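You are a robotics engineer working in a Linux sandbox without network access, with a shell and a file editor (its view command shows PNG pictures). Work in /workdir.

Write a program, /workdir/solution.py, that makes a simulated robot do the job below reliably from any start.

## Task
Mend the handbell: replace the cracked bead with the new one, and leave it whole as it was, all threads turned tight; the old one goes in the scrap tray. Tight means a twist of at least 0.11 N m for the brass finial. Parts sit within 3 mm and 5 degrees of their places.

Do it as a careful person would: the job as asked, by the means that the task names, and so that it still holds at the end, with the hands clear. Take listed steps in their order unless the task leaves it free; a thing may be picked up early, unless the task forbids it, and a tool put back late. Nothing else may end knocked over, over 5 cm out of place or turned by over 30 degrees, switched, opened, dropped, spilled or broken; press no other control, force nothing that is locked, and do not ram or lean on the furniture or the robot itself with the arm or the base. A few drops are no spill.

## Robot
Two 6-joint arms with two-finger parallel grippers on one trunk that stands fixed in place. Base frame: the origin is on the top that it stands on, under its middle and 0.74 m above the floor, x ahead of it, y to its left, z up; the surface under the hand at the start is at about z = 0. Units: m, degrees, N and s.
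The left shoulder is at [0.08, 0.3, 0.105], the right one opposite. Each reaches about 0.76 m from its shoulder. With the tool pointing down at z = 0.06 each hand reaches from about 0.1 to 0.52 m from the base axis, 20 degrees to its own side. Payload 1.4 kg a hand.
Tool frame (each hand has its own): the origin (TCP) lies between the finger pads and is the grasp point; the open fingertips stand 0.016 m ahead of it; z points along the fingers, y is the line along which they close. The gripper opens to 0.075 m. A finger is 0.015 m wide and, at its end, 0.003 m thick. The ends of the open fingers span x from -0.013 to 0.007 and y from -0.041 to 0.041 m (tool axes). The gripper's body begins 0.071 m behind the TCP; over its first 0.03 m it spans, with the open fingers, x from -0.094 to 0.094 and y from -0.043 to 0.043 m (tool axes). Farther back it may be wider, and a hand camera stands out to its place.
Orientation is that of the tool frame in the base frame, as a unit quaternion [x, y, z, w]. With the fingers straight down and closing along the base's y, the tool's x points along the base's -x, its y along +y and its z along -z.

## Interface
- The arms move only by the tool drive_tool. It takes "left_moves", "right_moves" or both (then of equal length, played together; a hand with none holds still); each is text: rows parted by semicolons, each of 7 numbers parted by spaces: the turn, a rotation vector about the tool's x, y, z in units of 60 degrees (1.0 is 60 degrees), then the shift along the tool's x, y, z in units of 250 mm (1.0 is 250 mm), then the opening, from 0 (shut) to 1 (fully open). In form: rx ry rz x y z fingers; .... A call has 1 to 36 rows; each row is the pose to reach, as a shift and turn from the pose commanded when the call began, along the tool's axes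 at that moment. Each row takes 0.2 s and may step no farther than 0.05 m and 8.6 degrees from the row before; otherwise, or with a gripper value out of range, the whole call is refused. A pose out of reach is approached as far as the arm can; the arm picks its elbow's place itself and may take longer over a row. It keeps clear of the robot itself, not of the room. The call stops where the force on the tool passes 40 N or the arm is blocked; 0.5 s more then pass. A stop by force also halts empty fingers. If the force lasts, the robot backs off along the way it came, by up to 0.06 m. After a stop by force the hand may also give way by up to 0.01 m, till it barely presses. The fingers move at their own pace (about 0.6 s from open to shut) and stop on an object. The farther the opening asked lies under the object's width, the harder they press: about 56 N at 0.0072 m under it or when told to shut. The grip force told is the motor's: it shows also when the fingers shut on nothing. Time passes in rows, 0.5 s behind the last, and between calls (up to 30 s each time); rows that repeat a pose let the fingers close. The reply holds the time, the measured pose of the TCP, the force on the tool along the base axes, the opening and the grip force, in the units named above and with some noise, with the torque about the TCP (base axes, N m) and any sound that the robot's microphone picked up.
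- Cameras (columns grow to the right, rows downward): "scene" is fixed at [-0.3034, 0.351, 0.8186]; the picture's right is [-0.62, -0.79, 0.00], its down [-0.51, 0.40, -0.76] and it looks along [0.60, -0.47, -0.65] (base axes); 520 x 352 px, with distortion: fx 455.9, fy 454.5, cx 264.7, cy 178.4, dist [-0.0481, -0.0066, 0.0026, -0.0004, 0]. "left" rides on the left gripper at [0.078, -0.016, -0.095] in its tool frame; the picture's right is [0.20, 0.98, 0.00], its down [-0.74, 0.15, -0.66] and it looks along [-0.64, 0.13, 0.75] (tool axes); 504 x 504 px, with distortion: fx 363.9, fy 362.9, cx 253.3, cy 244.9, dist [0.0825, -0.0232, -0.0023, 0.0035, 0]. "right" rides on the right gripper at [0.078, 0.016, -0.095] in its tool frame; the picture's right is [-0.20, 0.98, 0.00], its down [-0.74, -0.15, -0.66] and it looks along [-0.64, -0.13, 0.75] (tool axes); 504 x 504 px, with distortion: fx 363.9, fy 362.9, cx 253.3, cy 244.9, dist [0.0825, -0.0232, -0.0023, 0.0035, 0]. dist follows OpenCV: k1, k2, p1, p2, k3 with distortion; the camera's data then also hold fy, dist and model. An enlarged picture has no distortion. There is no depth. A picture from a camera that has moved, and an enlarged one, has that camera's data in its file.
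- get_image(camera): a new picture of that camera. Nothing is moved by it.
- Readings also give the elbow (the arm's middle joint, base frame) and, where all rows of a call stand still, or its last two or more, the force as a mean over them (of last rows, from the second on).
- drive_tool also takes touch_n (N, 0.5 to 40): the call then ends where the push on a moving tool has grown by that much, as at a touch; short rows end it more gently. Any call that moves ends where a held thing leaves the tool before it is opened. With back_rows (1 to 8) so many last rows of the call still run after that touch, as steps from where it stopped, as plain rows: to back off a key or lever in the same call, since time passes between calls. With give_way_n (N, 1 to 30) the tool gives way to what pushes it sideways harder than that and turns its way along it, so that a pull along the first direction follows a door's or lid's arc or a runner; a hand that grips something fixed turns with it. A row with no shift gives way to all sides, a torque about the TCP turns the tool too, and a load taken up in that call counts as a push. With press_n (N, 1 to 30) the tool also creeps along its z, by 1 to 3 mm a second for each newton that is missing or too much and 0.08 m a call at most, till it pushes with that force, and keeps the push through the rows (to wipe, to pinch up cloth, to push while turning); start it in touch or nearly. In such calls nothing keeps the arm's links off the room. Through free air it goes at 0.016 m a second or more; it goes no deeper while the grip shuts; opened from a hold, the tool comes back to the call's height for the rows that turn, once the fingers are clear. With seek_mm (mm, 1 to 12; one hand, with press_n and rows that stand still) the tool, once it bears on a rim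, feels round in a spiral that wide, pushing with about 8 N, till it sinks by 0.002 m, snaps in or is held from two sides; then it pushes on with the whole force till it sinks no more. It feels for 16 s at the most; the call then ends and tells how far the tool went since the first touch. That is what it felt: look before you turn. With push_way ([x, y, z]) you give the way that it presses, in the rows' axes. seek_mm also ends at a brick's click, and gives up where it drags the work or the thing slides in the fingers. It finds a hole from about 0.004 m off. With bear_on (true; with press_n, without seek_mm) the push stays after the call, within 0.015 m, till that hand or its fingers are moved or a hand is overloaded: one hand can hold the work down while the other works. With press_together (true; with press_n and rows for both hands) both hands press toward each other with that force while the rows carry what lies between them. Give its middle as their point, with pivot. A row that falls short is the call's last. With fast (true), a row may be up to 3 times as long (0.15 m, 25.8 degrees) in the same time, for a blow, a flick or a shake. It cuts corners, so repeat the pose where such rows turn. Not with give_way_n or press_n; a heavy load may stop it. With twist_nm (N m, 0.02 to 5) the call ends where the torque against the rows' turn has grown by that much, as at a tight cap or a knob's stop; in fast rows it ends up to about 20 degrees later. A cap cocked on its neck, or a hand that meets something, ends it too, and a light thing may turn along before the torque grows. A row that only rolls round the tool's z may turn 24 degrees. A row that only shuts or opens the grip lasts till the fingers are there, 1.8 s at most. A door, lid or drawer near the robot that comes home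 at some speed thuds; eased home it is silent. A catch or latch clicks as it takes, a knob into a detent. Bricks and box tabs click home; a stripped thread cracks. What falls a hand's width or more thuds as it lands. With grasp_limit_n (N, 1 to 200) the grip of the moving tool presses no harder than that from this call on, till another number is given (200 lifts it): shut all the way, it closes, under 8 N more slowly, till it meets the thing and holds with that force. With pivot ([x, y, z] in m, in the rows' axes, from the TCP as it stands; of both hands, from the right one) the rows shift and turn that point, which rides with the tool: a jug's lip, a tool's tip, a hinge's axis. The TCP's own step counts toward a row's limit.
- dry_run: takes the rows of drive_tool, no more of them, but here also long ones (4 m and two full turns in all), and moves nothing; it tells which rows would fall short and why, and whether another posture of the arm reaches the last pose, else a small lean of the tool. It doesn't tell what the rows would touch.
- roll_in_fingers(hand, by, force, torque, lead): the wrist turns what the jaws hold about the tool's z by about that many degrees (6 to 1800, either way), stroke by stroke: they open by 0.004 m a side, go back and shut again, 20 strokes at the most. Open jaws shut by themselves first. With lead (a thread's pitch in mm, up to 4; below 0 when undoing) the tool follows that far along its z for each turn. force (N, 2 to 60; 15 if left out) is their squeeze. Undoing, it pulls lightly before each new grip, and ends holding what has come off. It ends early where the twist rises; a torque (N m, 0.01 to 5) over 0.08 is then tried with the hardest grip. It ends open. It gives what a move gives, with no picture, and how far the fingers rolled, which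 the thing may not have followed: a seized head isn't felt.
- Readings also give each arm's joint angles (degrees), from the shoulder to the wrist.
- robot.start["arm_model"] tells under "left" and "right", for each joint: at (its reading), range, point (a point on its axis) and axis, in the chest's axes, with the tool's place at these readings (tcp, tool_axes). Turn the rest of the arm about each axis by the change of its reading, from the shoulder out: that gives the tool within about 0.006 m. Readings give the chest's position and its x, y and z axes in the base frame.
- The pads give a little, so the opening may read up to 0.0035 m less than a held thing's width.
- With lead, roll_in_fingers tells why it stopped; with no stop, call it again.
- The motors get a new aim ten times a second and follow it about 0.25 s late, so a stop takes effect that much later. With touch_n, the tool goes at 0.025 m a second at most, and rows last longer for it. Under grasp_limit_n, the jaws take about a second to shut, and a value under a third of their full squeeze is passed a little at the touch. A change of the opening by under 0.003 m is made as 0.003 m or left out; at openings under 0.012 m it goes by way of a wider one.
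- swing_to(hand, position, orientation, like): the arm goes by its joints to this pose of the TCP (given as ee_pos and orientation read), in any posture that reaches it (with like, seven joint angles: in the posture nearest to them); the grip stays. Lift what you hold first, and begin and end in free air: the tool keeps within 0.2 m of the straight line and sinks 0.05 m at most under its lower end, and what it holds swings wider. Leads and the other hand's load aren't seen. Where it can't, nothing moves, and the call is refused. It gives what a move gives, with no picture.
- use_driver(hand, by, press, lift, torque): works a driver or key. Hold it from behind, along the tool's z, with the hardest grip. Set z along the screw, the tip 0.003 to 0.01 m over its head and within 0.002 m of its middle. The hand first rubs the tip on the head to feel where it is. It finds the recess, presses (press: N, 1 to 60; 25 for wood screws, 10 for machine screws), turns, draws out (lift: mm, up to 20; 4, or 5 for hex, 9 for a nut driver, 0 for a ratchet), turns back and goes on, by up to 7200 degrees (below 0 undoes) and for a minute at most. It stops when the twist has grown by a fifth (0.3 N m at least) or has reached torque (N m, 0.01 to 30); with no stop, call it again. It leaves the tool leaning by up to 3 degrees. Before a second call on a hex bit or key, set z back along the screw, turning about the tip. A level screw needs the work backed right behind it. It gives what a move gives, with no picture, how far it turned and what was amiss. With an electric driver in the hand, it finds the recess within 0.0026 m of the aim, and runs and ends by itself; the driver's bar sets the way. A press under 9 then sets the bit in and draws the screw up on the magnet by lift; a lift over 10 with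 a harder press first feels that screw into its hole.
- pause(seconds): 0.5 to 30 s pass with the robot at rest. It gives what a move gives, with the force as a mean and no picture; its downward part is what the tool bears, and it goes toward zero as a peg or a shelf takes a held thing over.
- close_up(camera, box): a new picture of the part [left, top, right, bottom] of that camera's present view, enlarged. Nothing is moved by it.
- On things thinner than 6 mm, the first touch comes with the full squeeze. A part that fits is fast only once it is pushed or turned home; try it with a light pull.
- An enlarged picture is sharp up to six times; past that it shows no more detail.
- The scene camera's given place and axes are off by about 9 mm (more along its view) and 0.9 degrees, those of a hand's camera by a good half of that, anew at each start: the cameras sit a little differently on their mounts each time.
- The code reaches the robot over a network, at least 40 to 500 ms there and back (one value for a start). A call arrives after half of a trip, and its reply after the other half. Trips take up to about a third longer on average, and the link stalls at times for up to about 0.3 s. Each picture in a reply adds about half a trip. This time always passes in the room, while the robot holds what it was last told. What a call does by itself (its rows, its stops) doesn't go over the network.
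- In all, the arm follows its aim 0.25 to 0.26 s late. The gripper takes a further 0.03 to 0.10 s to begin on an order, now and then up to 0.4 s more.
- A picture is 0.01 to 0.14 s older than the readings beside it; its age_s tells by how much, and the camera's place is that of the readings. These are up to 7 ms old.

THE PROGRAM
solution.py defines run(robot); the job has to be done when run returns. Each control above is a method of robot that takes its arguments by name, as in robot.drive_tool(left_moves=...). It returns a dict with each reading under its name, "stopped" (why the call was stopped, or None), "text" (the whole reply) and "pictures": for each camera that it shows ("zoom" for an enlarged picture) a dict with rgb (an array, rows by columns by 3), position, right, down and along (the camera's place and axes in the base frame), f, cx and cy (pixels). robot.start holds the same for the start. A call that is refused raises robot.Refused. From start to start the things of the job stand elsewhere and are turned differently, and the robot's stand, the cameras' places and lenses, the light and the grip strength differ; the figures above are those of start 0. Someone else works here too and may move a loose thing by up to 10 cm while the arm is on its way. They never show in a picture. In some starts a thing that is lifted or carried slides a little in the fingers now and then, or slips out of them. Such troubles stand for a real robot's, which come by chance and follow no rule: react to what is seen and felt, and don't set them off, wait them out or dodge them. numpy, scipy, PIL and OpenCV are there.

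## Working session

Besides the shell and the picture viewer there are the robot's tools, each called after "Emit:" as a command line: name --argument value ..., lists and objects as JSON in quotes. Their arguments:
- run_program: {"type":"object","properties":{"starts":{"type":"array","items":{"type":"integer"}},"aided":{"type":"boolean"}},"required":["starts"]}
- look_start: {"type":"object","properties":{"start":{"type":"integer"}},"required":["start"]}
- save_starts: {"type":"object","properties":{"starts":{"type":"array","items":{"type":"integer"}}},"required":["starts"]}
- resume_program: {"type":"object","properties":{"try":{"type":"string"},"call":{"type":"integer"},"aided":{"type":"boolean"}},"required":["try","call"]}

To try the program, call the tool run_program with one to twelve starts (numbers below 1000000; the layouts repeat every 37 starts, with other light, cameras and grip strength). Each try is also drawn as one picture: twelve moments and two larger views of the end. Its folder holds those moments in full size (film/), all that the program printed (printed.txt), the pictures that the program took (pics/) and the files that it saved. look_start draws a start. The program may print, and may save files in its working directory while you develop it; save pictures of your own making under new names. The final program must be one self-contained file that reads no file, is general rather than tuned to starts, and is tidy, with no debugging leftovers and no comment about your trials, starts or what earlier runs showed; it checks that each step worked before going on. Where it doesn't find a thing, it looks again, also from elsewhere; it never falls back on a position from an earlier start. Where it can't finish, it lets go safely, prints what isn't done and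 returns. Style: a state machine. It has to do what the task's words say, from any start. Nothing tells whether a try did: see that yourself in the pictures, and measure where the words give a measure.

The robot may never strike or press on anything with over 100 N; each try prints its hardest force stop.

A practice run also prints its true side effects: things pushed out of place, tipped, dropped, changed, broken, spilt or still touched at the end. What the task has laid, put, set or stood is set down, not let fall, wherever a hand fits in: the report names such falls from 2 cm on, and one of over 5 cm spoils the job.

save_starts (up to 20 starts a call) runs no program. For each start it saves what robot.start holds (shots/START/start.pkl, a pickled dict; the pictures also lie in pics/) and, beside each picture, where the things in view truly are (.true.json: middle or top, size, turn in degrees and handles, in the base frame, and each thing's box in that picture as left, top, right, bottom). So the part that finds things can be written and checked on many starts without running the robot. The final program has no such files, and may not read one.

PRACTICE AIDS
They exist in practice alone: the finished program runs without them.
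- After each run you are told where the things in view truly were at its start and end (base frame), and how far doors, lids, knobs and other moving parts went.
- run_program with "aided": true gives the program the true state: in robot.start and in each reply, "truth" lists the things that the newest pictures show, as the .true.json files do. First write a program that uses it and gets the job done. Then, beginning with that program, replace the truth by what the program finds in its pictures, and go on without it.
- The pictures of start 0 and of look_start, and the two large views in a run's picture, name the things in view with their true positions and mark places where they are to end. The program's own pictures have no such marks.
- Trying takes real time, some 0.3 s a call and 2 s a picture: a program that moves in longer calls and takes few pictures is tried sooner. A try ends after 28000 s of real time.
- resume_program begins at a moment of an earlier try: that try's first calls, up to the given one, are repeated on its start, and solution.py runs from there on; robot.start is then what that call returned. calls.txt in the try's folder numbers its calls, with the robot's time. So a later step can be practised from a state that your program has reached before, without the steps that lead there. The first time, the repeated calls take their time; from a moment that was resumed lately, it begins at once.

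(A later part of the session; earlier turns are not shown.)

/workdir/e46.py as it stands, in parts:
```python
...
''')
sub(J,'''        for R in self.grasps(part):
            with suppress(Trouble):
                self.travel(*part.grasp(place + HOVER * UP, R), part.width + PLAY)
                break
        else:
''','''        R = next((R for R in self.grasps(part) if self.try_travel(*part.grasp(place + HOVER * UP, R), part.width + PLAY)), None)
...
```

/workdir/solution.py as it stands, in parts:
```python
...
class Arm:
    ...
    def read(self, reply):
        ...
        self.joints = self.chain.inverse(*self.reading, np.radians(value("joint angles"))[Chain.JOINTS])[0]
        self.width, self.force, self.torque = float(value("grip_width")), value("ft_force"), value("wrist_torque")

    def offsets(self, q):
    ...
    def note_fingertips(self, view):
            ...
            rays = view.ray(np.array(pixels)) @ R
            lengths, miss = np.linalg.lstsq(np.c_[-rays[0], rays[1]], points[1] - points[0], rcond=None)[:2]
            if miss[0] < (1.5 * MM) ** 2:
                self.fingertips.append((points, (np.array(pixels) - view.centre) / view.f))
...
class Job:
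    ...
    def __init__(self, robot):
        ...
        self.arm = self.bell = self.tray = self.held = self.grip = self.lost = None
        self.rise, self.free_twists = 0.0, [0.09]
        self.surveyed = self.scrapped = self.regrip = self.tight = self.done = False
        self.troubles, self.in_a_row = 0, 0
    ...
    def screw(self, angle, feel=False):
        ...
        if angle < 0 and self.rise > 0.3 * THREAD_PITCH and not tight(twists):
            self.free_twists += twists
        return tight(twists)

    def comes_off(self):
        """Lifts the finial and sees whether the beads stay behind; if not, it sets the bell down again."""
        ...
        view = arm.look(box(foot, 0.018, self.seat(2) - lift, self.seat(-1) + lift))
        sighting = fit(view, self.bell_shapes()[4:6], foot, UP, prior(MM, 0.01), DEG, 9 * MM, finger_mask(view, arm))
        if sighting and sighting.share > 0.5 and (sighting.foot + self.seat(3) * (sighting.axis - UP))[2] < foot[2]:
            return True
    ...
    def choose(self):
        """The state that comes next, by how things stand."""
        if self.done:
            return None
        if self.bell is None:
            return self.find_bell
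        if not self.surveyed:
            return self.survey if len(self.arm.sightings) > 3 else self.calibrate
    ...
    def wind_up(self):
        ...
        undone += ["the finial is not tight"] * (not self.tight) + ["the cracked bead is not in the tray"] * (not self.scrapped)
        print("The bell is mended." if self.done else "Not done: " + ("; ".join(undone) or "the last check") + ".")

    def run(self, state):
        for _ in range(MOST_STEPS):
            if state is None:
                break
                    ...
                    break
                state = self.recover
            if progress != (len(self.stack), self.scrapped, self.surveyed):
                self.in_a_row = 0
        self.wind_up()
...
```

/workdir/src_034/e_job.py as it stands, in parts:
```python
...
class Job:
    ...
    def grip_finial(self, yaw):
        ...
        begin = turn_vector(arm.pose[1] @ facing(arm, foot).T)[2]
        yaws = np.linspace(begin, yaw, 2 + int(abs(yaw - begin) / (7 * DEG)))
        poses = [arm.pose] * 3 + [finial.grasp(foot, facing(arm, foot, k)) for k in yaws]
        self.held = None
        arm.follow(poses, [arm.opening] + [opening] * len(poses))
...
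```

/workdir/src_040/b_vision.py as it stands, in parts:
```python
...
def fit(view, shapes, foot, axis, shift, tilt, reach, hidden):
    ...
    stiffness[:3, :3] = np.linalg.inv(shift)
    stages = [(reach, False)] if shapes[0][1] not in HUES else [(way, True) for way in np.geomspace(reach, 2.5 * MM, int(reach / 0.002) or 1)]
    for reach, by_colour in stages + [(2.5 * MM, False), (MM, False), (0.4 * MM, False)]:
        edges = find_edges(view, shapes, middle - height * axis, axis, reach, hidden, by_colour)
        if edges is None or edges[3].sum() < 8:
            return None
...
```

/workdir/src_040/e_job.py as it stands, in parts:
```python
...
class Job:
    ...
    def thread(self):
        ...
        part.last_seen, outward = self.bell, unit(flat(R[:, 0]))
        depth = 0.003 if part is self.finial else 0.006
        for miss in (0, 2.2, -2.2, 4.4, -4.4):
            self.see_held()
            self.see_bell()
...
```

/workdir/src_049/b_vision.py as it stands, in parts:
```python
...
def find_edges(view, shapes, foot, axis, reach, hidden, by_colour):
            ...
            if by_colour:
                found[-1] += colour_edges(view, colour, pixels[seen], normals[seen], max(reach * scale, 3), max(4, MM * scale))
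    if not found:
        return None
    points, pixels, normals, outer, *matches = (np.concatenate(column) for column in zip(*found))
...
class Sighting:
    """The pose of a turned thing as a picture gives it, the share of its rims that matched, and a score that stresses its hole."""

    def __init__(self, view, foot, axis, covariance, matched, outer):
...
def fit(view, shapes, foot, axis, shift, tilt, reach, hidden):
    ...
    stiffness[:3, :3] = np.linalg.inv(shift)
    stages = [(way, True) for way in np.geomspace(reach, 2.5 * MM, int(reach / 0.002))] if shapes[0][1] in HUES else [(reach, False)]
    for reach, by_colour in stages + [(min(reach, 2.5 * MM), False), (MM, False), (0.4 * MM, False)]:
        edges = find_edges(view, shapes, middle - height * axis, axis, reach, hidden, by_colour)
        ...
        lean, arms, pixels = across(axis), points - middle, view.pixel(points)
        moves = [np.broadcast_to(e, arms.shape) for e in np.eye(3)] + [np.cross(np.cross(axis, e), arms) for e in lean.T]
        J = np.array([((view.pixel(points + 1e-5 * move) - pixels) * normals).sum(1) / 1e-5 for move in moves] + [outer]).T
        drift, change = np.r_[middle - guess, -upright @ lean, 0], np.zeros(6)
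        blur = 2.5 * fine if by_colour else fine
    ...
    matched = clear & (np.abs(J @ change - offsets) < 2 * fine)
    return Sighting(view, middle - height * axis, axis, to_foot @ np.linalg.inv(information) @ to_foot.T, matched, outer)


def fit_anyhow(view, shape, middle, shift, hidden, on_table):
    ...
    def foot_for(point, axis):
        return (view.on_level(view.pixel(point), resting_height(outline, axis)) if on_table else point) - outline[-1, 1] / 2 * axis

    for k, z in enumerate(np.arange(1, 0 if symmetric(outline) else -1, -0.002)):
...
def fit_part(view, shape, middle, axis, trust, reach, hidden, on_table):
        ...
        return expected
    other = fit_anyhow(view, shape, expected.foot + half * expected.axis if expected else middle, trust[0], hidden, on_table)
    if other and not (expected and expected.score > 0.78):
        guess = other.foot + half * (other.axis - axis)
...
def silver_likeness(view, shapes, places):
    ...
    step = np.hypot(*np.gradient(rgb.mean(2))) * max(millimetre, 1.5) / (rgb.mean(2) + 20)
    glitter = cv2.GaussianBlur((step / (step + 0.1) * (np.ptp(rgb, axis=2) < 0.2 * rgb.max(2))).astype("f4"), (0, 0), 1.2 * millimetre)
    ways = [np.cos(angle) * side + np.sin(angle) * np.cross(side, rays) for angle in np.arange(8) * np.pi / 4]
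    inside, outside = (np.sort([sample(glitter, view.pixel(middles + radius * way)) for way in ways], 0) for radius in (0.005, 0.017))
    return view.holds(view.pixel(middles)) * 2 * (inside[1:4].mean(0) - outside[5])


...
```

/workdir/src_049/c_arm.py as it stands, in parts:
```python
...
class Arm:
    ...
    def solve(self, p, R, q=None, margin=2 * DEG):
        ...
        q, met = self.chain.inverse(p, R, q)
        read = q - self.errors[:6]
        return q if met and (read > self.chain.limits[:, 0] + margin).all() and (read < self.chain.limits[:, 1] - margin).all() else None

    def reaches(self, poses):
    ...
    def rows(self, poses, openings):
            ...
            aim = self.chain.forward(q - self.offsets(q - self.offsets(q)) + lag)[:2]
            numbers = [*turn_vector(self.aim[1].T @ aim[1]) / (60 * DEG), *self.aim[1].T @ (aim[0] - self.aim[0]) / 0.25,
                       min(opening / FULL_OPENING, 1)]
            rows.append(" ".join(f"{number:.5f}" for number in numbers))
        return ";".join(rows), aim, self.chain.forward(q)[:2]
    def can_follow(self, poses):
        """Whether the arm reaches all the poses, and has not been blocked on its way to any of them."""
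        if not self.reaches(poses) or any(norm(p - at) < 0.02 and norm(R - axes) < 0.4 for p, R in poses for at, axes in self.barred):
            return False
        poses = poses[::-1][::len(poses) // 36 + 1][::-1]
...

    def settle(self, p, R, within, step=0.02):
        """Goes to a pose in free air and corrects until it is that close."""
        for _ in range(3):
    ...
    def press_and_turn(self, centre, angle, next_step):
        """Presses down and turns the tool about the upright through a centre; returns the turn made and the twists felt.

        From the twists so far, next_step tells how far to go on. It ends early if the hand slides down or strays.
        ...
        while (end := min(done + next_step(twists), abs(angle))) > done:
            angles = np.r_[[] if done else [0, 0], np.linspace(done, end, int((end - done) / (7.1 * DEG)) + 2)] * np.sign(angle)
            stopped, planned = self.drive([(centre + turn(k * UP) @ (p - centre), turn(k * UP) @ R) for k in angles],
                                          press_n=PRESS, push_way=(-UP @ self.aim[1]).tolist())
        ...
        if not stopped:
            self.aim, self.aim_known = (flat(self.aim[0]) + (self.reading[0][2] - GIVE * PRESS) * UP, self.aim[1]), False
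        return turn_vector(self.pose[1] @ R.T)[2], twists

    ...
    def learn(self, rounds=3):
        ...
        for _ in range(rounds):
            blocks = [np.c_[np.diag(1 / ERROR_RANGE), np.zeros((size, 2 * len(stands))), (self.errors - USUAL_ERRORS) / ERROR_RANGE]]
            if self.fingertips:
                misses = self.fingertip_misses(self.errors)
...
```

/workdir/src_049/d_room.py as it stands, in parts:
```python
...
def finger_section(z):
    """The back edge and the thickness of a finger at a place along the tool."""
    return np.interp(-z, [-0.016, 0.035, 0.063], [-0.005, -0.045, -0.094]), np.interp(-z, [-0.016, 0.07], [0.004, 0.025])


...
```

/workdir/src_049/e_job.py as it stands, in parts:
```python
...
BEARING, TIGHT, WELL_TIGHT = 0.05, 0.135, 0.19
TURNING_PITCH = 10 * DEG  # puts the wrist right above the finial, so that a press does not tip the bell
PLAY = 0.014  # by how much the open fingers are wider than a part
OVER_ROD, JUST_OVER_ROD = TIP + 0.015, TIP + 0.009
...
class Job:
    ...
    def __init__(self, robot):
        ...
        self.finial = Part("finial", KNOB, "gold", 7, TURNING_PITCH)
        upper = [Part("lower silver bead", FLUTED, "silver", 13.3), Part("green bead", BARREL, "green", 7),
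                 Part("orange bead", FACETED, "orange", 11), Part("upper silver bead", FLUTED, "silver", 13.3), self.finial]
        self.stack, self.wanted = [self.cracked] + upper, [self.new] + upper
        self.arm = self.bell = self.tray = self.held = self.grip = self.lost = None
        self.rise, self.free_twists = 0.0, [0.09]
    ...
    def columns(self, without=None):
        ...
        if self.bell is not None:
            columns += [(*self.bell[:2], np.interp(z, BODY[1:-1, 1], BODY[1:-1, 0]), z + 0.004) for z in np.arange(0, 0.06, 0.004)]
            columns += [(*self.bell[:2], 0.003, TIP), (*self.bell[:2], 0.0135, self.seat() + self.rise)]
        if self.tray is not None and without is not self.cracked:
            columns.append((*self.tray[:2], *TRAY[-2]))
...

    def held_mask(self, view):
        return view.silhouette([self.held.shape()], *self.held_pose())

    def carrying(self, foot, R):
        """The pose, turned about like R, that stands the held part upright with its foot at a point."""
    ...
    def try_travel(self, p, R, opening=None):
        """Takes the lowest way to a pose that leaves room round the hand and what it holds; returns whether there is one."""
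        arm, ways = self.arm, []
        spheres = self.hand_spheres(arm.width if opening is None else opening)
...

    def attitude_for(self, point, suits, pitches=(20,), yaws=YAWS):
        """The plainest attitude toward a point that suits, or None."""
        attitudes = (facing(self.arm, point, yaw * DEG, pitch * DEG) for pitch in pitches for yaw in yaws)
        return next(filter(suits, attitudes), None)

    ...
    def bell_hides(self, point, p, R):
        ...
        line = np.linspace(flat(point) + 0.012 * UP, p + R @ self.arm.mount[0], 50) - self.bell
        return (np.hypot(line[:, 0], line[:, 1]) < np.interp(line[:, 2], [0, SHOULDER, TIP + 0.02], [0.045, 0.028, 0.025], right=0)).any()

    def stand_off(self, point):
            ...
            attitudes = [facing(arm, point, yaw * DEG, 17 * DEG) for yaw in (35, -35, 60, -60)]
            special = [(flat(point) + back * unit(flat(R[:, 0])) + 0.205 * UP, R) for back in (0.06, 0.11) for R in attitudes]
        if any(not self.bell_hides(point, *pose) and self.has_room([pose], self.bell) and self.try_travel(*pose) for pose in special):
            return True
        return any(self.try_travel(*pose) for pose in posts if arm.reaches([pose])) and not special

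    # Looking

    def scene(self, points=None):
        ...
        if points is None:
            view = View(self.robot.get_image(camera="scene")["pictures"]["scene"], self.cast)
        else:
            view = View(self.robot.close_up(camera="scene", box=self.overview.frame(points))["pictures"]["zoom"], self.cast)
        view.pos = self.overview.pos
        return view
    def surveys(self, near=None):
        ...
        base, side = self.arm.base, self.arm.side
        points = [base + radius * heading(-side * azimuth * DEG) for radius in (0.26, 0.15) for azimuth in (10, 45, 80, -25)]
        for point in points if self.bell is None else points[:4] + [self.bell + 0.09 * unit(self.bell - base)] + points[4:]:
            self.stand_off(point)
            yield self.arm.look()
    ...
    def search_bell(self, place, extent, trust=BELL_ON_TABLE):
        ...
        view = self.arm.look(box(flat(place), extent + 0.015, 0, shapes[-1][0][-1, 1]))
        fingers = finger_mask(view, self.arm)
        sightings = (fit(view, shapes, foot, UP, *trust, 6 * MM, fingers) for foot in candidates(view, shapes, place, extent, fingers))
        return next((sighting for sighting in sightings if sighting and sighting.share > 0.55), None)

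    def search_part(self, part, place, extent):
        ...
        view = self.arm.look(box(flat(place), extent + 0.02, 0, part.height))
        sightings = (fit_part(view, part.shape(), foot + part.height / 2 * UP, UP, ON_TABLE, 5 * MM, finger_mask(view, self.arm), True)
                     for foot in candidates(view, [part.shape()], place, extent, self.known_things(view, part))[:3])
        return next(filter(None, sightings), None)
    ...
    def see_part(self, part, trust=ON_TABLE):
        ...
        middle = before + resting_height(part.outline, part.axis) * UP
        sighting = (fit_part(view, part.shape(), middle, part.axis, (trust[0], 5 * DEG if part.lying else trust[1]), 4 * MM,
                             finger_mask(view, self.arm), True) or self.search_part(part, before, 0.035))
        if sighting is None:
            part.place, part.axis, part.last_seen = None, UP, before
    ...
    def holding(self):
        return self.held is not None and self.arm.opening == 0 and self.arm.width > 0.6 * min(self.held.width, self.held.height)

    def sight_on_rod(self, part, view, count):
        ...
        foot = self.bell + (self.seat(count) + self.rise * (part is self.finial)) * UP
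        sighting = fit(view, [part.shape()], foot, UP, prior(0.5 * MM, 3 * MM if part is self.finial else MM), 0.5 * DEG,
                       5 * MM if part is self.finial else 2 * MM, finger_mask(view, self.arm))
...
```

```bash
cd /workdir && cat > tidy1.py <<'EOF'
from ed import *
# ---- vision
sub(V,'''                found[-1] += colour_edges(view, colour, pixels[seen], normals[seen], max(reach * scale, 3), max(4, MM * scale))
''','''                found[-1] += colour_edges(view, colour, pixels[seen], normals[seen],
                                          max(reach * scale, 3), max(4, MM * scale))
''')
sub(V,'''    """The pose of a turned thing as a picture gives it, the share of its rims that matched, and a score that stresses its hole."""
''','''    """The pose of a turned thing as a picture gives it.

    The share is that of its rims that matched; the score is the same with more weight on its hole.
    """
''')
sub(V,'''    stages = [(way, True) for way in np.geomspace(reach, 2.5 * MM, int(reach / 0.002))] if shapes[0][1] in HUES else [(reach, False)]
''','''    stages = [(reach, False)]
    if shapes[0][1] in HUES:
        stages = [(way, True) for way in np.geomspace(reach, 2.5 * MM, int(reach / 0.002))]
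''')
sub(V,'''        moves = [np.broadcast_to(e, arms.shape) for e in np.eye(3)] + [np.cross(np.cross(axis, e), arms) for e in lean.T]
        J = np.array([((view.pixel(points + 1e-5 * move) - pixels) * normals).sum(1) / 1e-5 for move in moves] + [outer]).T
''','''        moves = list(np.eye(3)) + [np.cross(np.cross(axis, e), arms) for e in lean.T]
        slopes = [((view.pixel(points + 1e-5 * move) - pixels) * normals).sum(1) / 1e-5 for move in moves]
        J = np.array(slopes + [outer]).T
''')
sub(V,'''    return Sighting(view, middle - height * axis, axis, to_foot @ np.linalg.inv(information) @ to_foot.T, matched, outer)
''','''    covariance = to_foot @ np.linalg.inv(information) @ to_foot.T
    return Sighting(view, middle - height * axis, axis, covariance, matched, outer)
''')
sub(V,'''        return (view.on_level(view.pixel(point), resting_height(outline, axis)) if on_table else point) - outline[-1, 1] / 2 * axis
''','''        if on_table:
            point = view.on_level(view.pixel(point), resting_height(outline, axis))
        return point - outline[-1, 1] / 2 * axis
''')
sub(V,'''    other = fit_anyhow(view, shape, expected.foot + half * expected.axis if expected else middle, trust[0], hidden, on_table)
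''','''    if expected:
        middle = expected.foot + half * expected.axis
    other = fit_anyhow(view, shape, middle, trust[0], hidden, on_table)
''')
sub(V,'''    glitter = cv2.GaussianBlur((step / (step + 0.1) * (np.ptp(rgb, axis=2) < 0.2 * rgb.max(2))).astype("f4"), (0, 0), 1.2 * millimetre)
''','''    colourless = np.ptp(rgb, axis=2) < 0.2 * rgb.max(2)
    glitter = cv2.GaussianBlur((step / (step + 0.1) * colourless).astype("f4"), (0, 0), 1.2 * millimetre)
''')
sub(V,'''    inside, outside = (np.sort([sample(glitter, view.pixel(middles + radius * way)) for way in ways], 0) for radius in (0.005, 0.017))
''','''    inside, outside = (np.sort([sample(glitter, view.pixel(middles + radius * way)) for way in ways], 0)
                       for radius in (0.005, 0.017))
''')
# ---- arm
sub(A,'''        read = q - self.errors[:6]
        return q if met and (read > self.chain.limits[:, 0] + margin).all() and (read < self.chain.limits[:, 1] - margin).all() else None
''','''        read, (low, high) = q - self.errors[:6], self.chain.limits.T
        return q if met and (read > low + margin).all() and (read < high - margin).all() else None
''')
sub(A,'''            numbers = [*turn_vector(self.aim[1].T @ aim[1]) / (60 * DEG), *self.aim[1].T @ (aim[0] - self.aim[0]) / 0.25,
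                       min(opening / FULL_OPENING, 1)]
''','''            spin, shift = turn_vector(self.aim[1].T @ aim[1]), self.aim[1].T @ (aim[0] - self.aim[0])
            numbers = [*spin / (60 * DEG), *shift / 0.25, min(opening / FULL_OPENING, 1)]
''')
sub(A,'''        if not self.reaches(poses) or any(norm(p - at) < 0.02 and norm(R - axes) < 0.4 for p, R in poses for at, axes in self.barred):
''','''        barred = any(norm(p - at) < 0.02 and norm(R - axes) < 0.4 for p, R in poses for at, axes in self.barred)
        if barred or not self.reaches(poses):
''')
sub(A,'''        """Presses down and turns the tool about the upright through a centre; returns the turn made and the twists felt.
''','''        """Presses down and turns the tool about the upright through a centre; returns the turn and the twists felt.
''')
sub(A,'''            angles = np.r_[[] if done else [0, 0], np.linspace(done, end, int((end - done) / (7.1 * DEG)) + 2)] * np.sign(angle)
''','''            angles = np.linspace(done, end, int((end - done) / (7.1 * DEG)) + 2)
            angles = np.sign(angle) * np.r_[[] if done else [0, 0], angles]
''')
sub(A,'''            self.aim, self.aim_known = (flat(self.aim[0]) + (self.reading[0][2] - GIVE * PRESS) * UP, self.aim[1]), False
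''','''            self.aim = flat(self.aim[0]) + (self.reading[0][2] - GIVE * PRESS) * UP, self.aim[1]
            self.aim_known = False
''')
sub(A,'''            blocks = [np.c_[np.diag(1 / ERROR_RANGE), np.zeros((size, 2 * len(stands))), (self.errors - USUAL_ERRORS) / ERROR_RANGE]]
''','''            unusual = (self.errors - USUAL_ERRORS) / ERROR_RANGE
            blocks = [np.c_[np.diag(1 / ERROR_RANGE), np.zeros((size, 2 * len(stands))), unusual]]
''')
sub(A,'''    def settle(self, p, R, within, step=0.02):
''','''    def go_exactly(self, p, R, within, step):
''')
sub(J,'arm.settle(*self.carrying(tip + 0.004 * UP, R), 0.7 * MM, step=0.006)','arm.go_exactly(*self.carrying(tip + 0.004 * UP, R), within=0.7 * MM, step=0.006)')
# ---- room
sub(R,'''    return np.interp(-z, [-0.016, 0.035, 0.063], [-0.005, -0.045, -0.094]), np.interp(-z, [-0.016, 0.07], [0.004, 0.025])
''','''    back = np.interp(-z, [-0.016, 0.035, 0.063], [-0.005, -0.045, -0.094])
    return back, np.interp(-z, [-0.016, 0.07], [0.004, 0.025])
''')
# ---- job
sub(J,'''        upper = [Part("lower silver bead", FLUTED, "silver", 13.3), Part("green bead", BARREL, "green", 7),
                 Part("orange bead", FACETED, "orange", 11), Part("upper silver bead", FLUTED, "silver", 13.3), self.finial]
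''','''        upper = [Part("lower silver bead", FLUTED, "silver", 13.3), Part("green bead", BARREL, "green", 7),
                 Part("orange bead", FACETED, "orange", 11), Part("upper silver bead", FLUTED, "silver", 13.3),
                 self.finial]
''')
sub(J,'''            columns += [(*self.bell[:2], np.interp(z, BODY[1:-1, 1], BODY[1:-1, 0]), z + 0.004) for z in np.arange(0, 0.06, 0.004)]
''','''            columns += [(*self.bell[:2], np.interp(z, BODY[1:-1, 1], BODY[1:-1, 0]), z + 0.004)
                        for z in np.arange(0, 0.06, 0.004)]
''')
sub(J,'''        """Takes the lowest way to a pose that leaves room round the hand and what it holds; returns whether there is one."""
''','''        """Takes the lowest way to a pose with room round the hand and what it holds; returns whether there is one."""
''')
sub(J,'''        return (np.hypot(line[:, 0], line[:, 1]) < np.interp(line[:, 2], [0, SHOULDER, TIP + 0.02], [0.045, 0.028, 0.025], right=0)).any()
''','''        radii = np.interp(line[:, 2], [0, SHOULDER, TIP + 0.02], [0.045, 0.028, 0.025], right=0)
        return (np.hypot(line[:, 0], line[:, 1]) < radii).any()
''')
sub(J,'''            special = [(flat(point) + back * unit(flat(R[:, 0])) + 0.205 * UP, R) for back in (0.06, 0.11) for R in attitudes]
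        if any(not self.bell_hides(point, *pose) and self.has_room([pose], self.bell) and self.try_travel(*pose) for pose in special):
            return True
''','''            special = [(flat(point) + back * unit(flat(R[:, 0])) + 0.205 * UP, R)
                       for back in (0.06, 0.11) for R in attitudes]
        for pose in special:
            if not self.bell_hides(point, *pose) and self.has_room([pose], self.bell) and self.try_travel(*pose):
                return True
''')
sub(J,'''            view = View(self.robot.get_image(camera="scene")["pictures"]["scene"], self.cast)
        else:
            view = View(self.robot.close_up(camera="scene", box=self.overview.frame(points))["pictures"]["zoom"], self.cast)
        view.pos''','''            picture = self.robot.get_image(camera="scene")["pictures"]["scene"]
        else:
            picture = self.robot.close_up(camera="scene", box=self.overview.frame(points))["pictures"]["zoom"]
        view = View(picture, self.cast)
        view.pos''')
sub(J,'''        points = [base + radius * heading(-side * azimuth * DEG) for radius in (0.26, 0.15) for azimuth in (10, 45, 80, -25)]
        for point in points if self.bell is None else points[:4] + [self.bell + 0.09 * unit(self.bell - base)] + points[4:]:
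''','''        far, close = ([base + radius * heading(-side * azimuth * DEG) for azimuth in (10, 45, 80, -25)]
                      for radius in (0.26, 0.15))
        behind_bell = [] if self.bell is None else [self.bell + 0.09 * unit(self.bell - base)]
        for point in far + behind_bell + close:
''')
sub(J,'''        sightings = (fit(view, shapes, foot, UP, *trust, 6 * MM, fingers) for foot in candidates(view, shapes, place, extent, fingers))
''','''        sightings = (fit(view, shapes, foot, UP, *trust, 6 * MM, fingers)
                     for foot in candidates(view, shapes, place, extent, fingers))
''')
sub(J,'''        sightings = (fit_part(view, part.shape(), foot + part.height / 2 * UP, UP, ON_TABLE, 5 * MM, finger_mask(view, self.arm), True)
''','''        fingers = finger_mask(view, self.arm)
        sightings = (fit_part(view, part.shape(), foot + part.height / 2 * UP, UP, ON_TABLE, 5 * MM, fingers, True)
''')
sub(J,'''        sighting = (fit_part(view, part.shape(), middle, part.axis, (trust[0], 5 * DEG if part.lying else trust[1]), 4 * MM,
                             finger_mask(view, self.arm), True) or self.search_part(part, before, 0.035))
''','''        if part.lying:
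            trust = trust[0], 5 * DEG
        sighting = (fit_part(view, part.shape(), middle, part.axis, trust, 4 * MM, finger_mask(view, self.arm), True)
                    or self.search_part(part, before, 0.035))
''')
sub(J,'''        return self.held is not None and self.arm.opening == 0 and self.arm.width > 0.6 * min(self.held.width, self.held.height)
''','''        arm, part = self.arm, self.held
        return part is not None and arm.opening == 0 and arm.width > 0.6 * min(part.width, part.height)
''')
sub(J,'''        sighting = fit(view, [part.shape()], foot, UP, prior(0.5 * MM, 3 * MM if part is self.finial else MM), 0.5 * DEG,
                       5 * MM if part is self.finial else 2 * MM, finger_mask(view, self.arm))
''','''        play, reach = (3 * MM, 5 * MM) if part is self.finial else (MM, 2 * MM)
        fingers = finger_mask(view, self.arm)
        sighting = fit(view, [part.shape()], foot, UP, prior(0.5 * MM, play), 0.5 * DEG, reach, fingers)
''')
sub(J,'''        """Poses that lead straight up. If that cannot be, they lean off the arm's base or turn to the usual attitude."""
''','''        """Poses that lead straight up, or else slant away from the arm's base or turn to the usual attitude."""
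''')
sub(J,'''        ends = [next((yaw for yaw in way * np.arange(80, -31, -10) * DEG
                      if self.arm.can_follow([self.turning_pose(self.bell + (TIP + MM) * UP, yaw + way * 4 * DEG)])), 0.0)
''','''        foot = self.bell + (TIP + MM) * UP
        ends = [next((yaw for yaw in way * np.arange(80, -31, -10) * DEG
                      if self.arm.can_follow([self.turning_pose(foot, yaw + way * 4 * DEG)])), 0.0)
''')
sub(J,'''        poses = [self.turning_pose(self.top_foot(), k) for k in np.linspace(begin, yaw, 2 + int(abs(yaw - begin) / (7 * DEG)))]
''','''        yaws = np.linspace(begin, yaw, 2 + int(abs(yaw - begin) / (7 * DEG)))
        poses = [self.turning_pose(self.top_foot(), k) for k in yaws]
''')
sub(J,'''                if 0.11 < spot[0] < LEAFLET_FOOT - 0.045 and -0.43 < spot[1] < 0.38 and gap > 0.024 and norm(spot - self.bell) > 0.085:
                    crowding = max(0.042 - gap, 0) + (max(0.08 - norm(spot - self.new.place), 0) if self.new.place is not None else 0)
                    spots.append((norm(spot - self.bell) + 10 * crowding + 2 * max(0.24 - radius, radius - 0.34, 0), spot))
''','''                on_free_bench = 0.11 < spot[0] < LEAFLET_FOOT - 0.045 and -0.43 < spot[1] < 0.38
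                if on_free_bench and gap > 0.024 and norm(spot - self.bell) > 0.085:
                    crowding, stretch = max(0.042 - gap, 0), max(0.24 - radius, radius - 0.34, 0)
                    if self.new.place is not None:
                        crowding += max(0.08 - norm(spot - self.new.place), 0)
                    spots.append((norm(spot - self.bell) + 10 * crowding + 2 * stretch, spot))
''')
sub(J,'''        plans = [(nearest, (0, -8, 8, -15, 15), yaws), (nearest, (90, -90), yaws[::-1]), (chain(nearest, spots), (None,), yaws)]
''','''        plans = [(nearest, (0, -8, 8, -15, 15), yaws), (nearest, (90, -90), yaws[::-1]),
                 (chain(nearest, spots), (None,), yaws)]
''')
sub(J,'''                R = self.carrying(spot, facing(arm, spot, yaw * DEG, upright_pitch(self.grip[1])))[1] @ turn([0, tilt * DEG, 0])
''','''                upright = self.carrying(spot, facing(arm, spot, yaw * DEG, upright_pitch(self.grip[1])))[1]
                R = upright @ turn([0, tilt * DEG, 0])
''')
sub(J,'''            if off_table(poses[-1], spheres) and clearance(poses, spheres, columns).min() > ROOM_ENOUGH and arm.can_follow(poses):
''','''            roomy = off_table(poses[-1], spheres) and clearance(poses, spheres, columns).min() > ROOM_ENOUGH
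            if roomy and arm.can_follow(poses):
''')
sub(J,'''        for lean, yaw, pitch in product((0, -15, 15, -30), np.arange(-105, 91, 15) * DEG + askew, np.unique(pitches.round(3))):
''','''        yaws = np.arange(-105, 91, 15) * DEG + askew
        for lean, yaw, pitch in product((0, -15, 15, -30), yaws, np.unique(pitches.round(3))):
''')
sub(J,'''                options.append((abs(yaw) / (90 * DEG) + abs(lean) / 5 + abs(upright_pitch(held) - part.pitch) / (8 * DEG)
                                + 30 * max(abs(held[1]) - 0.1, 0) + max(ROOM_ENOUGH - gap, 0) / (2 * MM), poses))
''','''                awkward = abs(yaw) / (90 * DEG) + abs(lean) / 5
                crooked = abs(upright_pitch(held) - part.pitch) / (8 * DEG) + 30 * max(abs(held[1]) - 0.1, 0)
                options.append((awkward + crooked + max(ROOM_ENOUGH - gap, 0) / (2 * MM), poses))
''')
sub(J,'''        finial, axis = self.held is self.finial, self.grip[1]
        if not 3 * DEG < upright_pitch(axis) < 42 * DEG or finial and axis @ attitude(0, self.finial.pitch)[2] < np.cos(13 * DEG):
            return None
        ways = ([self.carrying(self.bell + height * UP, facing(self.arm, self.bell, yaw * DEG)) for height in (top, self.seat())]
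                for top in (OVER_ROD, JUST_OVER_ROD) for yaw in [30, 15] * finial + YAWS)
''','''        finial, axis = self.held is self.finial, self.grip[1]
        if not 3 * DEG < upright_pitch(axis) < 42 * DEG:
            return None
        if finial and axis @ attitude(0, self.finial.pitch)[2] < np.cos(13 * DEG):
            return None
        attitudes = [facing(self.arm, self.bell, yaw * DEG) for yaw in [30, 15] * finial + YAWS]
        ways = ([self.carrying(self.bell + height * UP, R) for height in (top, self.seat())]
                for top in (OVER_ROD, JUST_OVER_ROD) for R in attitudes)
''')
sub(J,'''            poses = [(self.bell + MM * (height * UP + share * back * unit(flat(R[:, 0]))), R) for share in (1, 0.7, 0.4)]
''','''            backward = unit(flat(R[:, 0]))
            poses = [(self.bell + MM * (height * UP + share * back * backward), R) for share in (1, 0.7, 0.4)]
''')
sub(J,'''        for other in self.on_table():
            for lead in candidates(view, [other.shape()], spot, 0.028, self.known_things(view, None) | self.held_mask(view)):
''','''        known = self.known_things(view, None) | view.silhouette([part.shape()], *self.held_pose())
        for other in self.on_table():
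            for lead in candidates(view, [other.shape()], spot, 0.028, known):
''')
sub(J,'''    def held_mask(self, view):
        return view.silhouette([self.held.shape()], *self.held_pose())

''','')
sub(J,'''        sighting = fit(view, [part.shape()], part.place, UP, prior(4 * MM, 4 * MM), 3 * DEG, 4 * MM, finger_mask(view, self.arm))
''','''        fingers = finger_mask(view, self.arm)
        sighting = fit(view, [part.shape()], part.place, UP, prior(4 * MM, 4 * MM), 3 * DEG, 4 * MM, fingers)
''')
sub(J,'''        R = next((R for R in self.grasps(part) if self.try_travel(*part.grasp(place + HOVER * UP, R), part.width + PLAY)), None)
        if R is None:
''','''        for R in self.grasps(part):
            if self.try_travel(*part.grasp(place + HOVER * UP, R), part.width + PLAY):
                break
        else:
''')
sub(J,'''        """Sets the held part on the rod's tip. If it misses, the way that the tip has tilted it tells where to aim next."""
''','''        """Sets the held part on the rod's tip. If it misses, the way that it was tilted tells where to aim next."""
''')
sub(J,'''        short = arm.go(*self.carrying(tip - (0.003 if part is self.finial else 0.006) * UP, R), step=0.003, free=False)[2]
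''','''        depth = 0.003 if part is self.finial else 0.006
        short = arm.go(*self.carrying(tip - depth * UP, R), step=0.003, free=False)[2]
''')
sub(J,'''        on_rod = norm(flat(part.last_seen - self.bell)) < 0.085 and any(self.sight_on_rod(part, view, None) for view in views)
''','''        by_bell = norm(flat(part.last_seen - self.bell)) < 0.085
        on_rod = by_bell and any(self.sight_on_rod(part, view, None) for view in views)
''')
sub(J,'''        undone += ["the finial is not tight"] * (not self.tight) + ["the cracked bead is not in the tray"] * (not self.scrapped)
''','''        undone += ["the finial is not tight"] * (not self.tight)
        undone += ["the cracked bead is not in the tray"] * (not self.scrapped)
''')
sub(J,'''    def attitude_for(self, point, suits, pitches=(20,), yaws=YAWS):
        """The plainest attitude toward a point that suits, or None."""
        attitudes = (facing(self.arm, point, yaw * DEG, pitch * DEG) for pitch in pitches for yaw in yaws)
''','''    def attitude_for(self, point, suits, pitches):
        """The plainest attitude toward a point that suits, or None. The pitches to try are in degrees."""
        attitudes = (facing(self.arm, point, yaw * DEG, pitch * DEG) for pitch in pitches for yaw in YAWS)
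''')
sub(J,'''TURNING_PITCH = 10 * DEG  # puts the wrist right above the finial, so that a press does not tip the bell
''','''TURNING_PITCH = 10 * DEG  # keeps the wrist above the finial, so that a press does not tip the bell
''')
sub(J,'''        """Looks at the bell from several sides, to learn where the hand and its camera truly are."""
''','''        """Looks at the bell from several sides, to learn where the hand and its camera truly are.

        If the arm cannot hold the finial steeply over the rod, it will lean further.
        """
''')
sub(J,'''    def find_bell(self):
''','''    def find_bell(self):
        """Looks for the bell from one place after another."""
''')
EOF
python tidy1.py && for f in src/*.py; do awk -v f=$f 'length>120{printf "%s:%d:%d: %s\n", f, NR, length, $0}' $f; done; grep -n "settle\|held_mask\|attitude_for" dev.py src/*.py | head -30; cat dev.py | head -80
```

```text
src/e_job.py:48:    def settle(self, sighting):
src/e_job.py:190:    def attitude_for(self, point, suits, pitches):
src/e_job.py:318:        part.settle(sighting)
src/e_job.py:357:        R = self.attitude_for(self.tray, lambda R: self.has_room([pose(R)], self.tray), (20, 30, 10))
src/e_job.py:389:                    return part.settle(sighting)
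src/e_job.py:645:        R = self.attitude_for(self.bell, lambda R: arm.can_follow([part.grasp(foot, R) for foot in feet]),
src/e_job.py:673:                    other.settle(sighting)
src/e_job.py:702:        R = self.attitude_for(self.tray, lambda R: self.has_room(poses(R), self.tray, part), (30, 40, 20, 50, 10, 0))


# ======================= development hooks (never part of the final program)
import pickle, io, time, traceback, os
np.set_printoptions(precision=1, suppress=True, linewidth=200)
class Spy:
    def __init__(s, robot, n=0):
        s.r, s.start, s.n, s.truth, s.t, s.last = robot, robot.start, n, {}, 0, None
        s.Refused = robot.Refused; s.note(robot.start); s.pics = 0
    def note(s, r):
        for t in r.get('truth') or []:
            n = t['name']
            if n == 'silver fluted bead' or n == 'leaflet':
                continue
            s.truth[n] = t
        if r.get('truth'): s.silver = [t for t in r['truth'] if t['name'] == 'silver fluted bead']
        s.t = r.get('time_s', s.t)
    def __getattr__(s, name):
        def call(**k):
            r = getattr(s.r, name)(**k); s.n += 1; s.note(r); s.last = r
            if name == 'drive_tool':
                h = 'left' if 'left_moves' in k else 'right'
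                snd = [l for l in r['text'].split('\n') if 'sound' in l or 'hear' in l]
                o = {a: b for a, b in k.items() if 'moves' not in a and a != 'push_way'}
                L(f"  #{s.n} drive {h[0]} {k[h+'_moves'].count(';')+1} {o or ''} p{np.array(r[h+'_ee_pos'])*1000} w{r[h+'_grip_width']*1000:.1f} F{np.array(r[h+'_ft_force'])} Tz{r[h+'_wrist_torque'][2]:.2f} {r['stopped'] or ''} {snd or ''}", {a: b for a, b in r.items() if not a.startswith(('left_', 'right_', 'chest')) and 'joints allow' not in a and a not in ('time_s', 'pictures', 'truth', 'text', 'stopped', 'taken')} or '')
            if name == 'dry_run' and 'every row is in reach' not in r:
                L(f"  #{s.n} dry", [str(b)[:110] for a, b in r.items() if 'short' in a])
            return r
        return call
LOG = None; SPY = None; JOB = None; FITS = []
def L(*a):
    print(*a, file=LOG); LOG.flush()
def tru(name):
    t = SPY.truth.get(name)
    return None if t is None else np.array(t.get('centre', t.get('top'))) * 1000
NAMES = {'cracked bead': 'cracked bead', 'new bead': 'new bead', 'finial': 'brass finial', 'green bead': 'green barrel bead', 'orange bead': 'orange faceted bead'}
def true_part(part, near):
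    ts = [SPY.truth.get(NAMES[part.name])] if part.name in NAMES else getattr(SPY, 'silver', [])
    ts = [t for t in ts if t]
    if not ts: return ''
    c = (near + part.height / 2 * UP); t = min(ts, key=lambda t: norm(t['centre'] - c))
    return f"err{(c - t['centre']) * 1000} tilt {t['tilt']} yaw {t['yaw']}"
_fit = fit
def fit(view, shapes, foot, axis, shift, tilt, reach, hidden):
    s = _fit(view, shapes, foot, axis, shift, tilt, reach, hidden)
    if abs(tilt - 10 * DEG) < 1e-9: return s
    L(f"  #{SPY.n} fit {shapes[-1][1]}x{len(shapes)} ", None if s is None else f"d{(s.foot - foot) * 1000} axis{s.axis[:2] / DEG} n{s.matched} share {s.share:.2f} {s.score:.2f}")
    if SAVE:
        im = np.clip(view.rgb[..., ::-1], 0, 255).astype('u1').copy()
        f, a = (foot, axis) if s is None else (s.foot, s.axis)
        for o, c in shapes:
            for u in view.pixel(contour(o, f, a, view.pos, 0.001)[0]):
                if view.holds(u): cv2.circle(im, (int(round(u[0])), int(round(u[1]))), 1, (0, 0, 255) if s is None else (0, 255, 0), -1)
        if hidden is not None: cv2.drawContours(im, cv2.findContours(hidden, cv2.RETR_LIST, cv2.CHAIN_APPROX_NONE)[0], -1, (255, 128, 0), 1)
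        cv2.imwrite(f'fit_{SPY.n:04d}.jpg', im); cv2.imwrite(f'raw_{SPY.n:04d}.png', np.clip(view.rgb[..., ::-1] * 0.85, 0, 255).astype('u1'))
        FITS.append(dict(args=(foot, axis, shift, tilt, reach), mask=cv2.imencode('.png', hidden)[1], hand=JOB.arm.hand, cast=JOB.arm.cast, file=SPY.n, n=SPY.n, joints=view.joints, f=view.f, centre=view.centre, pos=view.pos, R=view.R, shapes=shapes, foot=f, axis=a, ok=s is not None, truth=dict(SPY.truth), state=STATE, w=JOB.arm.width, pose=JOB.arm.pose, cov=None if s is None else s.covariance))
    return s
_any = fit_anyhow
def fit_anyhow(view, shape, middle, shift, hidden, on_table):
    s = _any(view, shape, middle, shift, hidden, on_table)
    L(f"  #{SPY.n} anyhow", s and f"d{(s.foot + s.axis * shape[0][-1, 1] / 2 - middle) * 1000} tilt {np.degrees(np.arccos(s.axis[2])):.0f} az {bearing(s.axis) / DEG:.0f} share {s.share:.2f} {s.score:.2f}")
    return s
def after(name, f):
    g = getattr(Job, name)
    def w(self, *a, **k):
        r = g(self, *a, **k); f(self, r, *a); return r
    w.__name__ = name; setattr(Job, name, w)
def bell_note(j):
    t = SPY.truth.get('brass bell'); f = SPY.truth.get('brass finial')
    return f"{j.bell * 1000}" + (f" err{j.bell * 1000 + [0, 0, 77] - tru('brass bell')} tilt {t['tilt']} yaw {t['yaw']}" if t else '') + (f" finial z {f['centre'][2]} yaw {f['yaw']}" if f else '')
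after('see_bell', lambda j, r, *a: L('   bell', bell_note(j)))
after('see_part', lambda j, r, p, *a: L('   part', p.name, p.place * 1000, f'lying {np.degrees(np.arccos(p.axis[2])):.0f} az {bearing(p.axis) / DEG:.0f}' * int(p.lying), true_part(p, p.place)))
after('see_held', lambda j, r, *a: L('   held', j.held.name, j.grip[0] * 1000, f'pitch {upright_pitch(j.grip[1]) / DEG:.0f} roll {j.grip[1][1] / DEG:.0f}', true_part(j.held, j.held_pose()[0] + j.held.height / 2 * (j.held_pose()[1] - UP))))
after('calibrate', lambda j, r: L('   errors', j.arm.errors[:9] / DEG, j.arm.errors[9:12] * 1000, j.arm.errors[12:] / DEG, len(j.arm.sightings), len(j.arm.fingertips), bell_note(j)))
after('inspect', lambda j, r: print('rise %.2f' % (j.rise * 1000), 'troubles', j.troubles))
_pt = Arm.press_and_turn
def press_and_turn(s, centre, angle, next_step):
    r = _pt(s, centre, angle, next_step); L('   twists', round(r[0] / DEG), round(float(np.median(JOB.free_twists)), 3), [round(float(t), 2) for t in r[1]], 'grip', SPY.last[s.hand + '_grasp_force'])
    if next_step(r[1]) == 0: print('tight', round(float(np.median(JOB.free_twists)), 2), [round(float(t), 2) for t in r[1][-8:]], 'grip', SPY.last[s.hand + '_grasp_force'])
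    return r
```

```bash
cd /workdir && cat > tidy2.py <<'EOF'
from ed import *
sub(J,'''        sighting = fit(view, self.bell_shapes()[4:6], foot, UP, prior(MM, 0.01), DEG, 9 * MM, finger_mask(view, arm))
''','''        green_and_orange = [self.stack[k].shape(self.seat(k)) for k in (2, 3)]
        sighting = fit(view, green_and_orange, foot, UP, prior(MM, 0.01), DEG, 9 * MM, finger_mask(view, arm))
''')
sub(J,'''        self.rise, self.free_twists = 0.0, [0.09]
''','''        self.rise, self.twist, self.free_twists = 0.0, 0.0, [0.09]
''')
sub(J,'''            self.free_twists += twists
        return tight(twists)
''','''            self.free_twists += twists
        self.twist = twists[-1] - free if twists else 0.0
        return tight(twists)
''')
sub(J,'''        print("The bell is mended." if self.done else "Not done: " + ("; ".join(undone) or "the last check") + ".")
''','''        if self.done:
            print(f"The bell is mended. The finial was turned tight with {self.twist:.2f} N m.")
        else:
            print(f"Not done: {'; '.join(undone) or 'the last check'}.")
''')
sub(J,'''                    break
                state = self.recover
''','''                    break
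                print(f"Recovering: {trouble}.")
                state = self.recover
''')
sub(J,'''    def run(self, state):
''','''    def run(self, state):
        """Steps from state to state until the job is done or too much has gone wrong."""
''')
EOF
python tidy2.py && python mk.py final && cat > chk.py <<'EOF'
import ast,builtins,symtable,re
s=open('/workdir/solution.py').read(); t=ast.parse(s)
top=symtable.symtable(s,'s','exec'); defined={x.get_name() for x in top.get_symbols() if x.is_assigned() or x.is_imported() or x.is_namespace()}
used=set()
def walk(tb):
    for x in tb.get_symbols():
        if x.is_referenced() and (x.is_global() or tb is top): used.add(x.get_name())
        if tb.get_type()=='function' and x.is_local() and not x.is_referenced() and x.get_name() not in ('_','self','.0'):
            if not any(x.get_name() in [y.get_name() for y in c.get_symbols()] for c in tb.get_children()): print('unused local',tb.get_name(),x.get_name())
    for c in tb.get_children(): walk(c)
walk(top)
print('undefined',[u for u in used if u not in defined and not hasattr(builtins,u)])
print('unused',[d for d in defined if d not in used])
attrs={n.attr for n in ast.walk(t) if isinstance(n,ast.Attribute) and isinstance(n.ctx,ast.Load)}
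for c in t.body:
    if isinstance(c,ast.ClassDef):
        for f in c.body:
            if isinstance(f,ast.FunctionDef) and f.name not in attrs and f.name!='__init__': print('unused method',c.name,f.name)
print('stored only',{n.attr for n in ast.walk(t) if isinstance(n,ast.Attribute) and isinstance(n.ctx,ast.Store)}-attrs)
print(len(s.split('\n')),'lines; longest',max(map(len,s.split('\n'))))
EOF
python chk.py; sed -n 80,140p dev.py
```

```text
unused local mirrored height
unused local sharp_edges view
unused local sharp_edges lines
unused local sharp_edges aside
unused local fit normals
unused local fit arms
unused local fit pixels
unused local fit_anyhow shift
unused local silver_likeness side
unused local genexpr radius
unused local press_and_turn centre
unused local press_and_turn p
unused local note_fingertips p
unused local note_fingertips lengths
unused local hull width
unused local hull x
unused local swing least
unused local finger_mask side
unused local finger_mask thickness
unused local box low
unused local box high
unused local on_table without
unused local stand_off radius
unused local stand_off attitudes
unused local genexpr radius
unused local way_up height
unused local way_up slants
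unused local genexpr R
unused local calibrate back
unused local calibrate height
unused local calibrate backward
unused local lambda R
unused local poses R
undefined []
unused ['run']
stored only {'force'}
1798 lines; longest 120
    return r
Arm.press_and_turn = press_and_turn
after('learn_level', lambda j, r, p: L('   errors', j.arm.errors[:9] / DEG, j.arm.errors[9:12] * 1000, j.arm.errors[12:] / DEG))
after('see_tray', lambda j, r: L('   tray', r, j.tray * 1000, tru('scrap')))
after('comes_off', lambda j, r: L('   comes off', r, bell_note(j)))
after('survey', lambda j, r: L('   tray', j.tray * 1000, tru('scrap tray'), 'bead', j.new.place * 1000, tru('new bead')))
class P(pickle.Pickler):
    def persistent_id(s, o):
        if o is SPY: return 'robot'
        if isinstance(o, View): o.colours = {}
        if isinstance(o, type) and globals().get(o.__name__) is o and o.__name__ in ('Job', 'Arm', 'Chain', 'Part', 'View', 'Sighting'): return o.__name__
class U(pickle.Unpickler):
    def persistent_load(s, i): return SPY if i == 'robot' else globals()[i]
class Stop(BaseException): pass
STATE = ''; COUNT = {}
def staged(name):
    g = getattr(Job, name)
    def w(self, *a):
        global STATE
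        if a: return g(self, *a)
        STATE = name; COUNT[name] = COUNT.get(name, 0) + 1
        with open(f'ck_{SPY.n:04d}_{name}.pkl', 'wb') as f: P(f).dump(self)
        L(f'== #{SPY.n} {name} t={SPY.t:.0f} held={self.held and self.held.name} stack={len(self.stack)}')
        if UNTIL in (name, f'{name}{COUNT[name]}'): raise Stop
        try: return g(self)
        except (Trouble, SPY.Refused) as t:
            L('!! trouble', t); print(f'#{SPY.n} {name}: {str(t)[:90]}'); raise
    w.__name__ = name; setattr(Job, name, w)
for _n in STATES:
    if hasattr(Job, _n): staged(_n)
def run(robot):
    global LOG, SPY, JOB
    LOG = open('log.txt', 'w'); t0 = time.process_time()
    SPY = Spy(robot, int(os.path.basename(RESUME)[3:7]) if RESUME else 0)
    JOB = U(open(RESUME, 'rb')).load() if RESUME else Job(SPY)
    for p in JOB.wanted + [JOB.cracked]:
        for k, v in dict(axis=UP, misses=0, aim_off=0.0).items(): p.__dict__.setdefault(k, v)
    try:
        if EXTRA: exec(open(EXTRA).read(), globals())
        else: JOB.run(getattr(JOB, os.path.basename(RESUME)[8:-4]) if RESUME else JOB.begin)
    except Stop: pass
    except Trouble: L(traceback.format_exc())
    except Exception: L(traceback.format_exc()); print(traceback.format_exc()[-500:])
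    pickle.dump(FITS, open('fits.pkl', 'wb'))
    print(f'calls {SPY.n} t {SPY.t:.0f} cpu {time.process_time() - t0:.0f} last {STATE}')
```

```bash
cd /workdir && cat > tidy3.py <<'EOF'
from ed import *
sub(A,'''            lengths, miss = np.linalg.lstsq(np.c_[-rays[0], rays[1]], points[1] - points[0], rcond=None)[:2]
''','''            miss = np.linalg.lstsq(np.c_[-rays[0], rays[1]], points[1] - points[0], rcond=None)[1]
''')
sub(A,'''        self.width, self.force, self.torque = float(value("grip_width")), value("ft_force"), value("wrist_torque")
''','''        self.width, self.torque = float(value("grip_width")), value("wrist_torque")
''')
EOF
python tidy3.py && grep -n "\.force" dev.py src/*.py; python mk.py final && python chk.py | grep -v "unused local"; cp solution.py final_050.py
```

```text
undefined []
unused ['run']
stored only set()
1798 lines; longest 120
```

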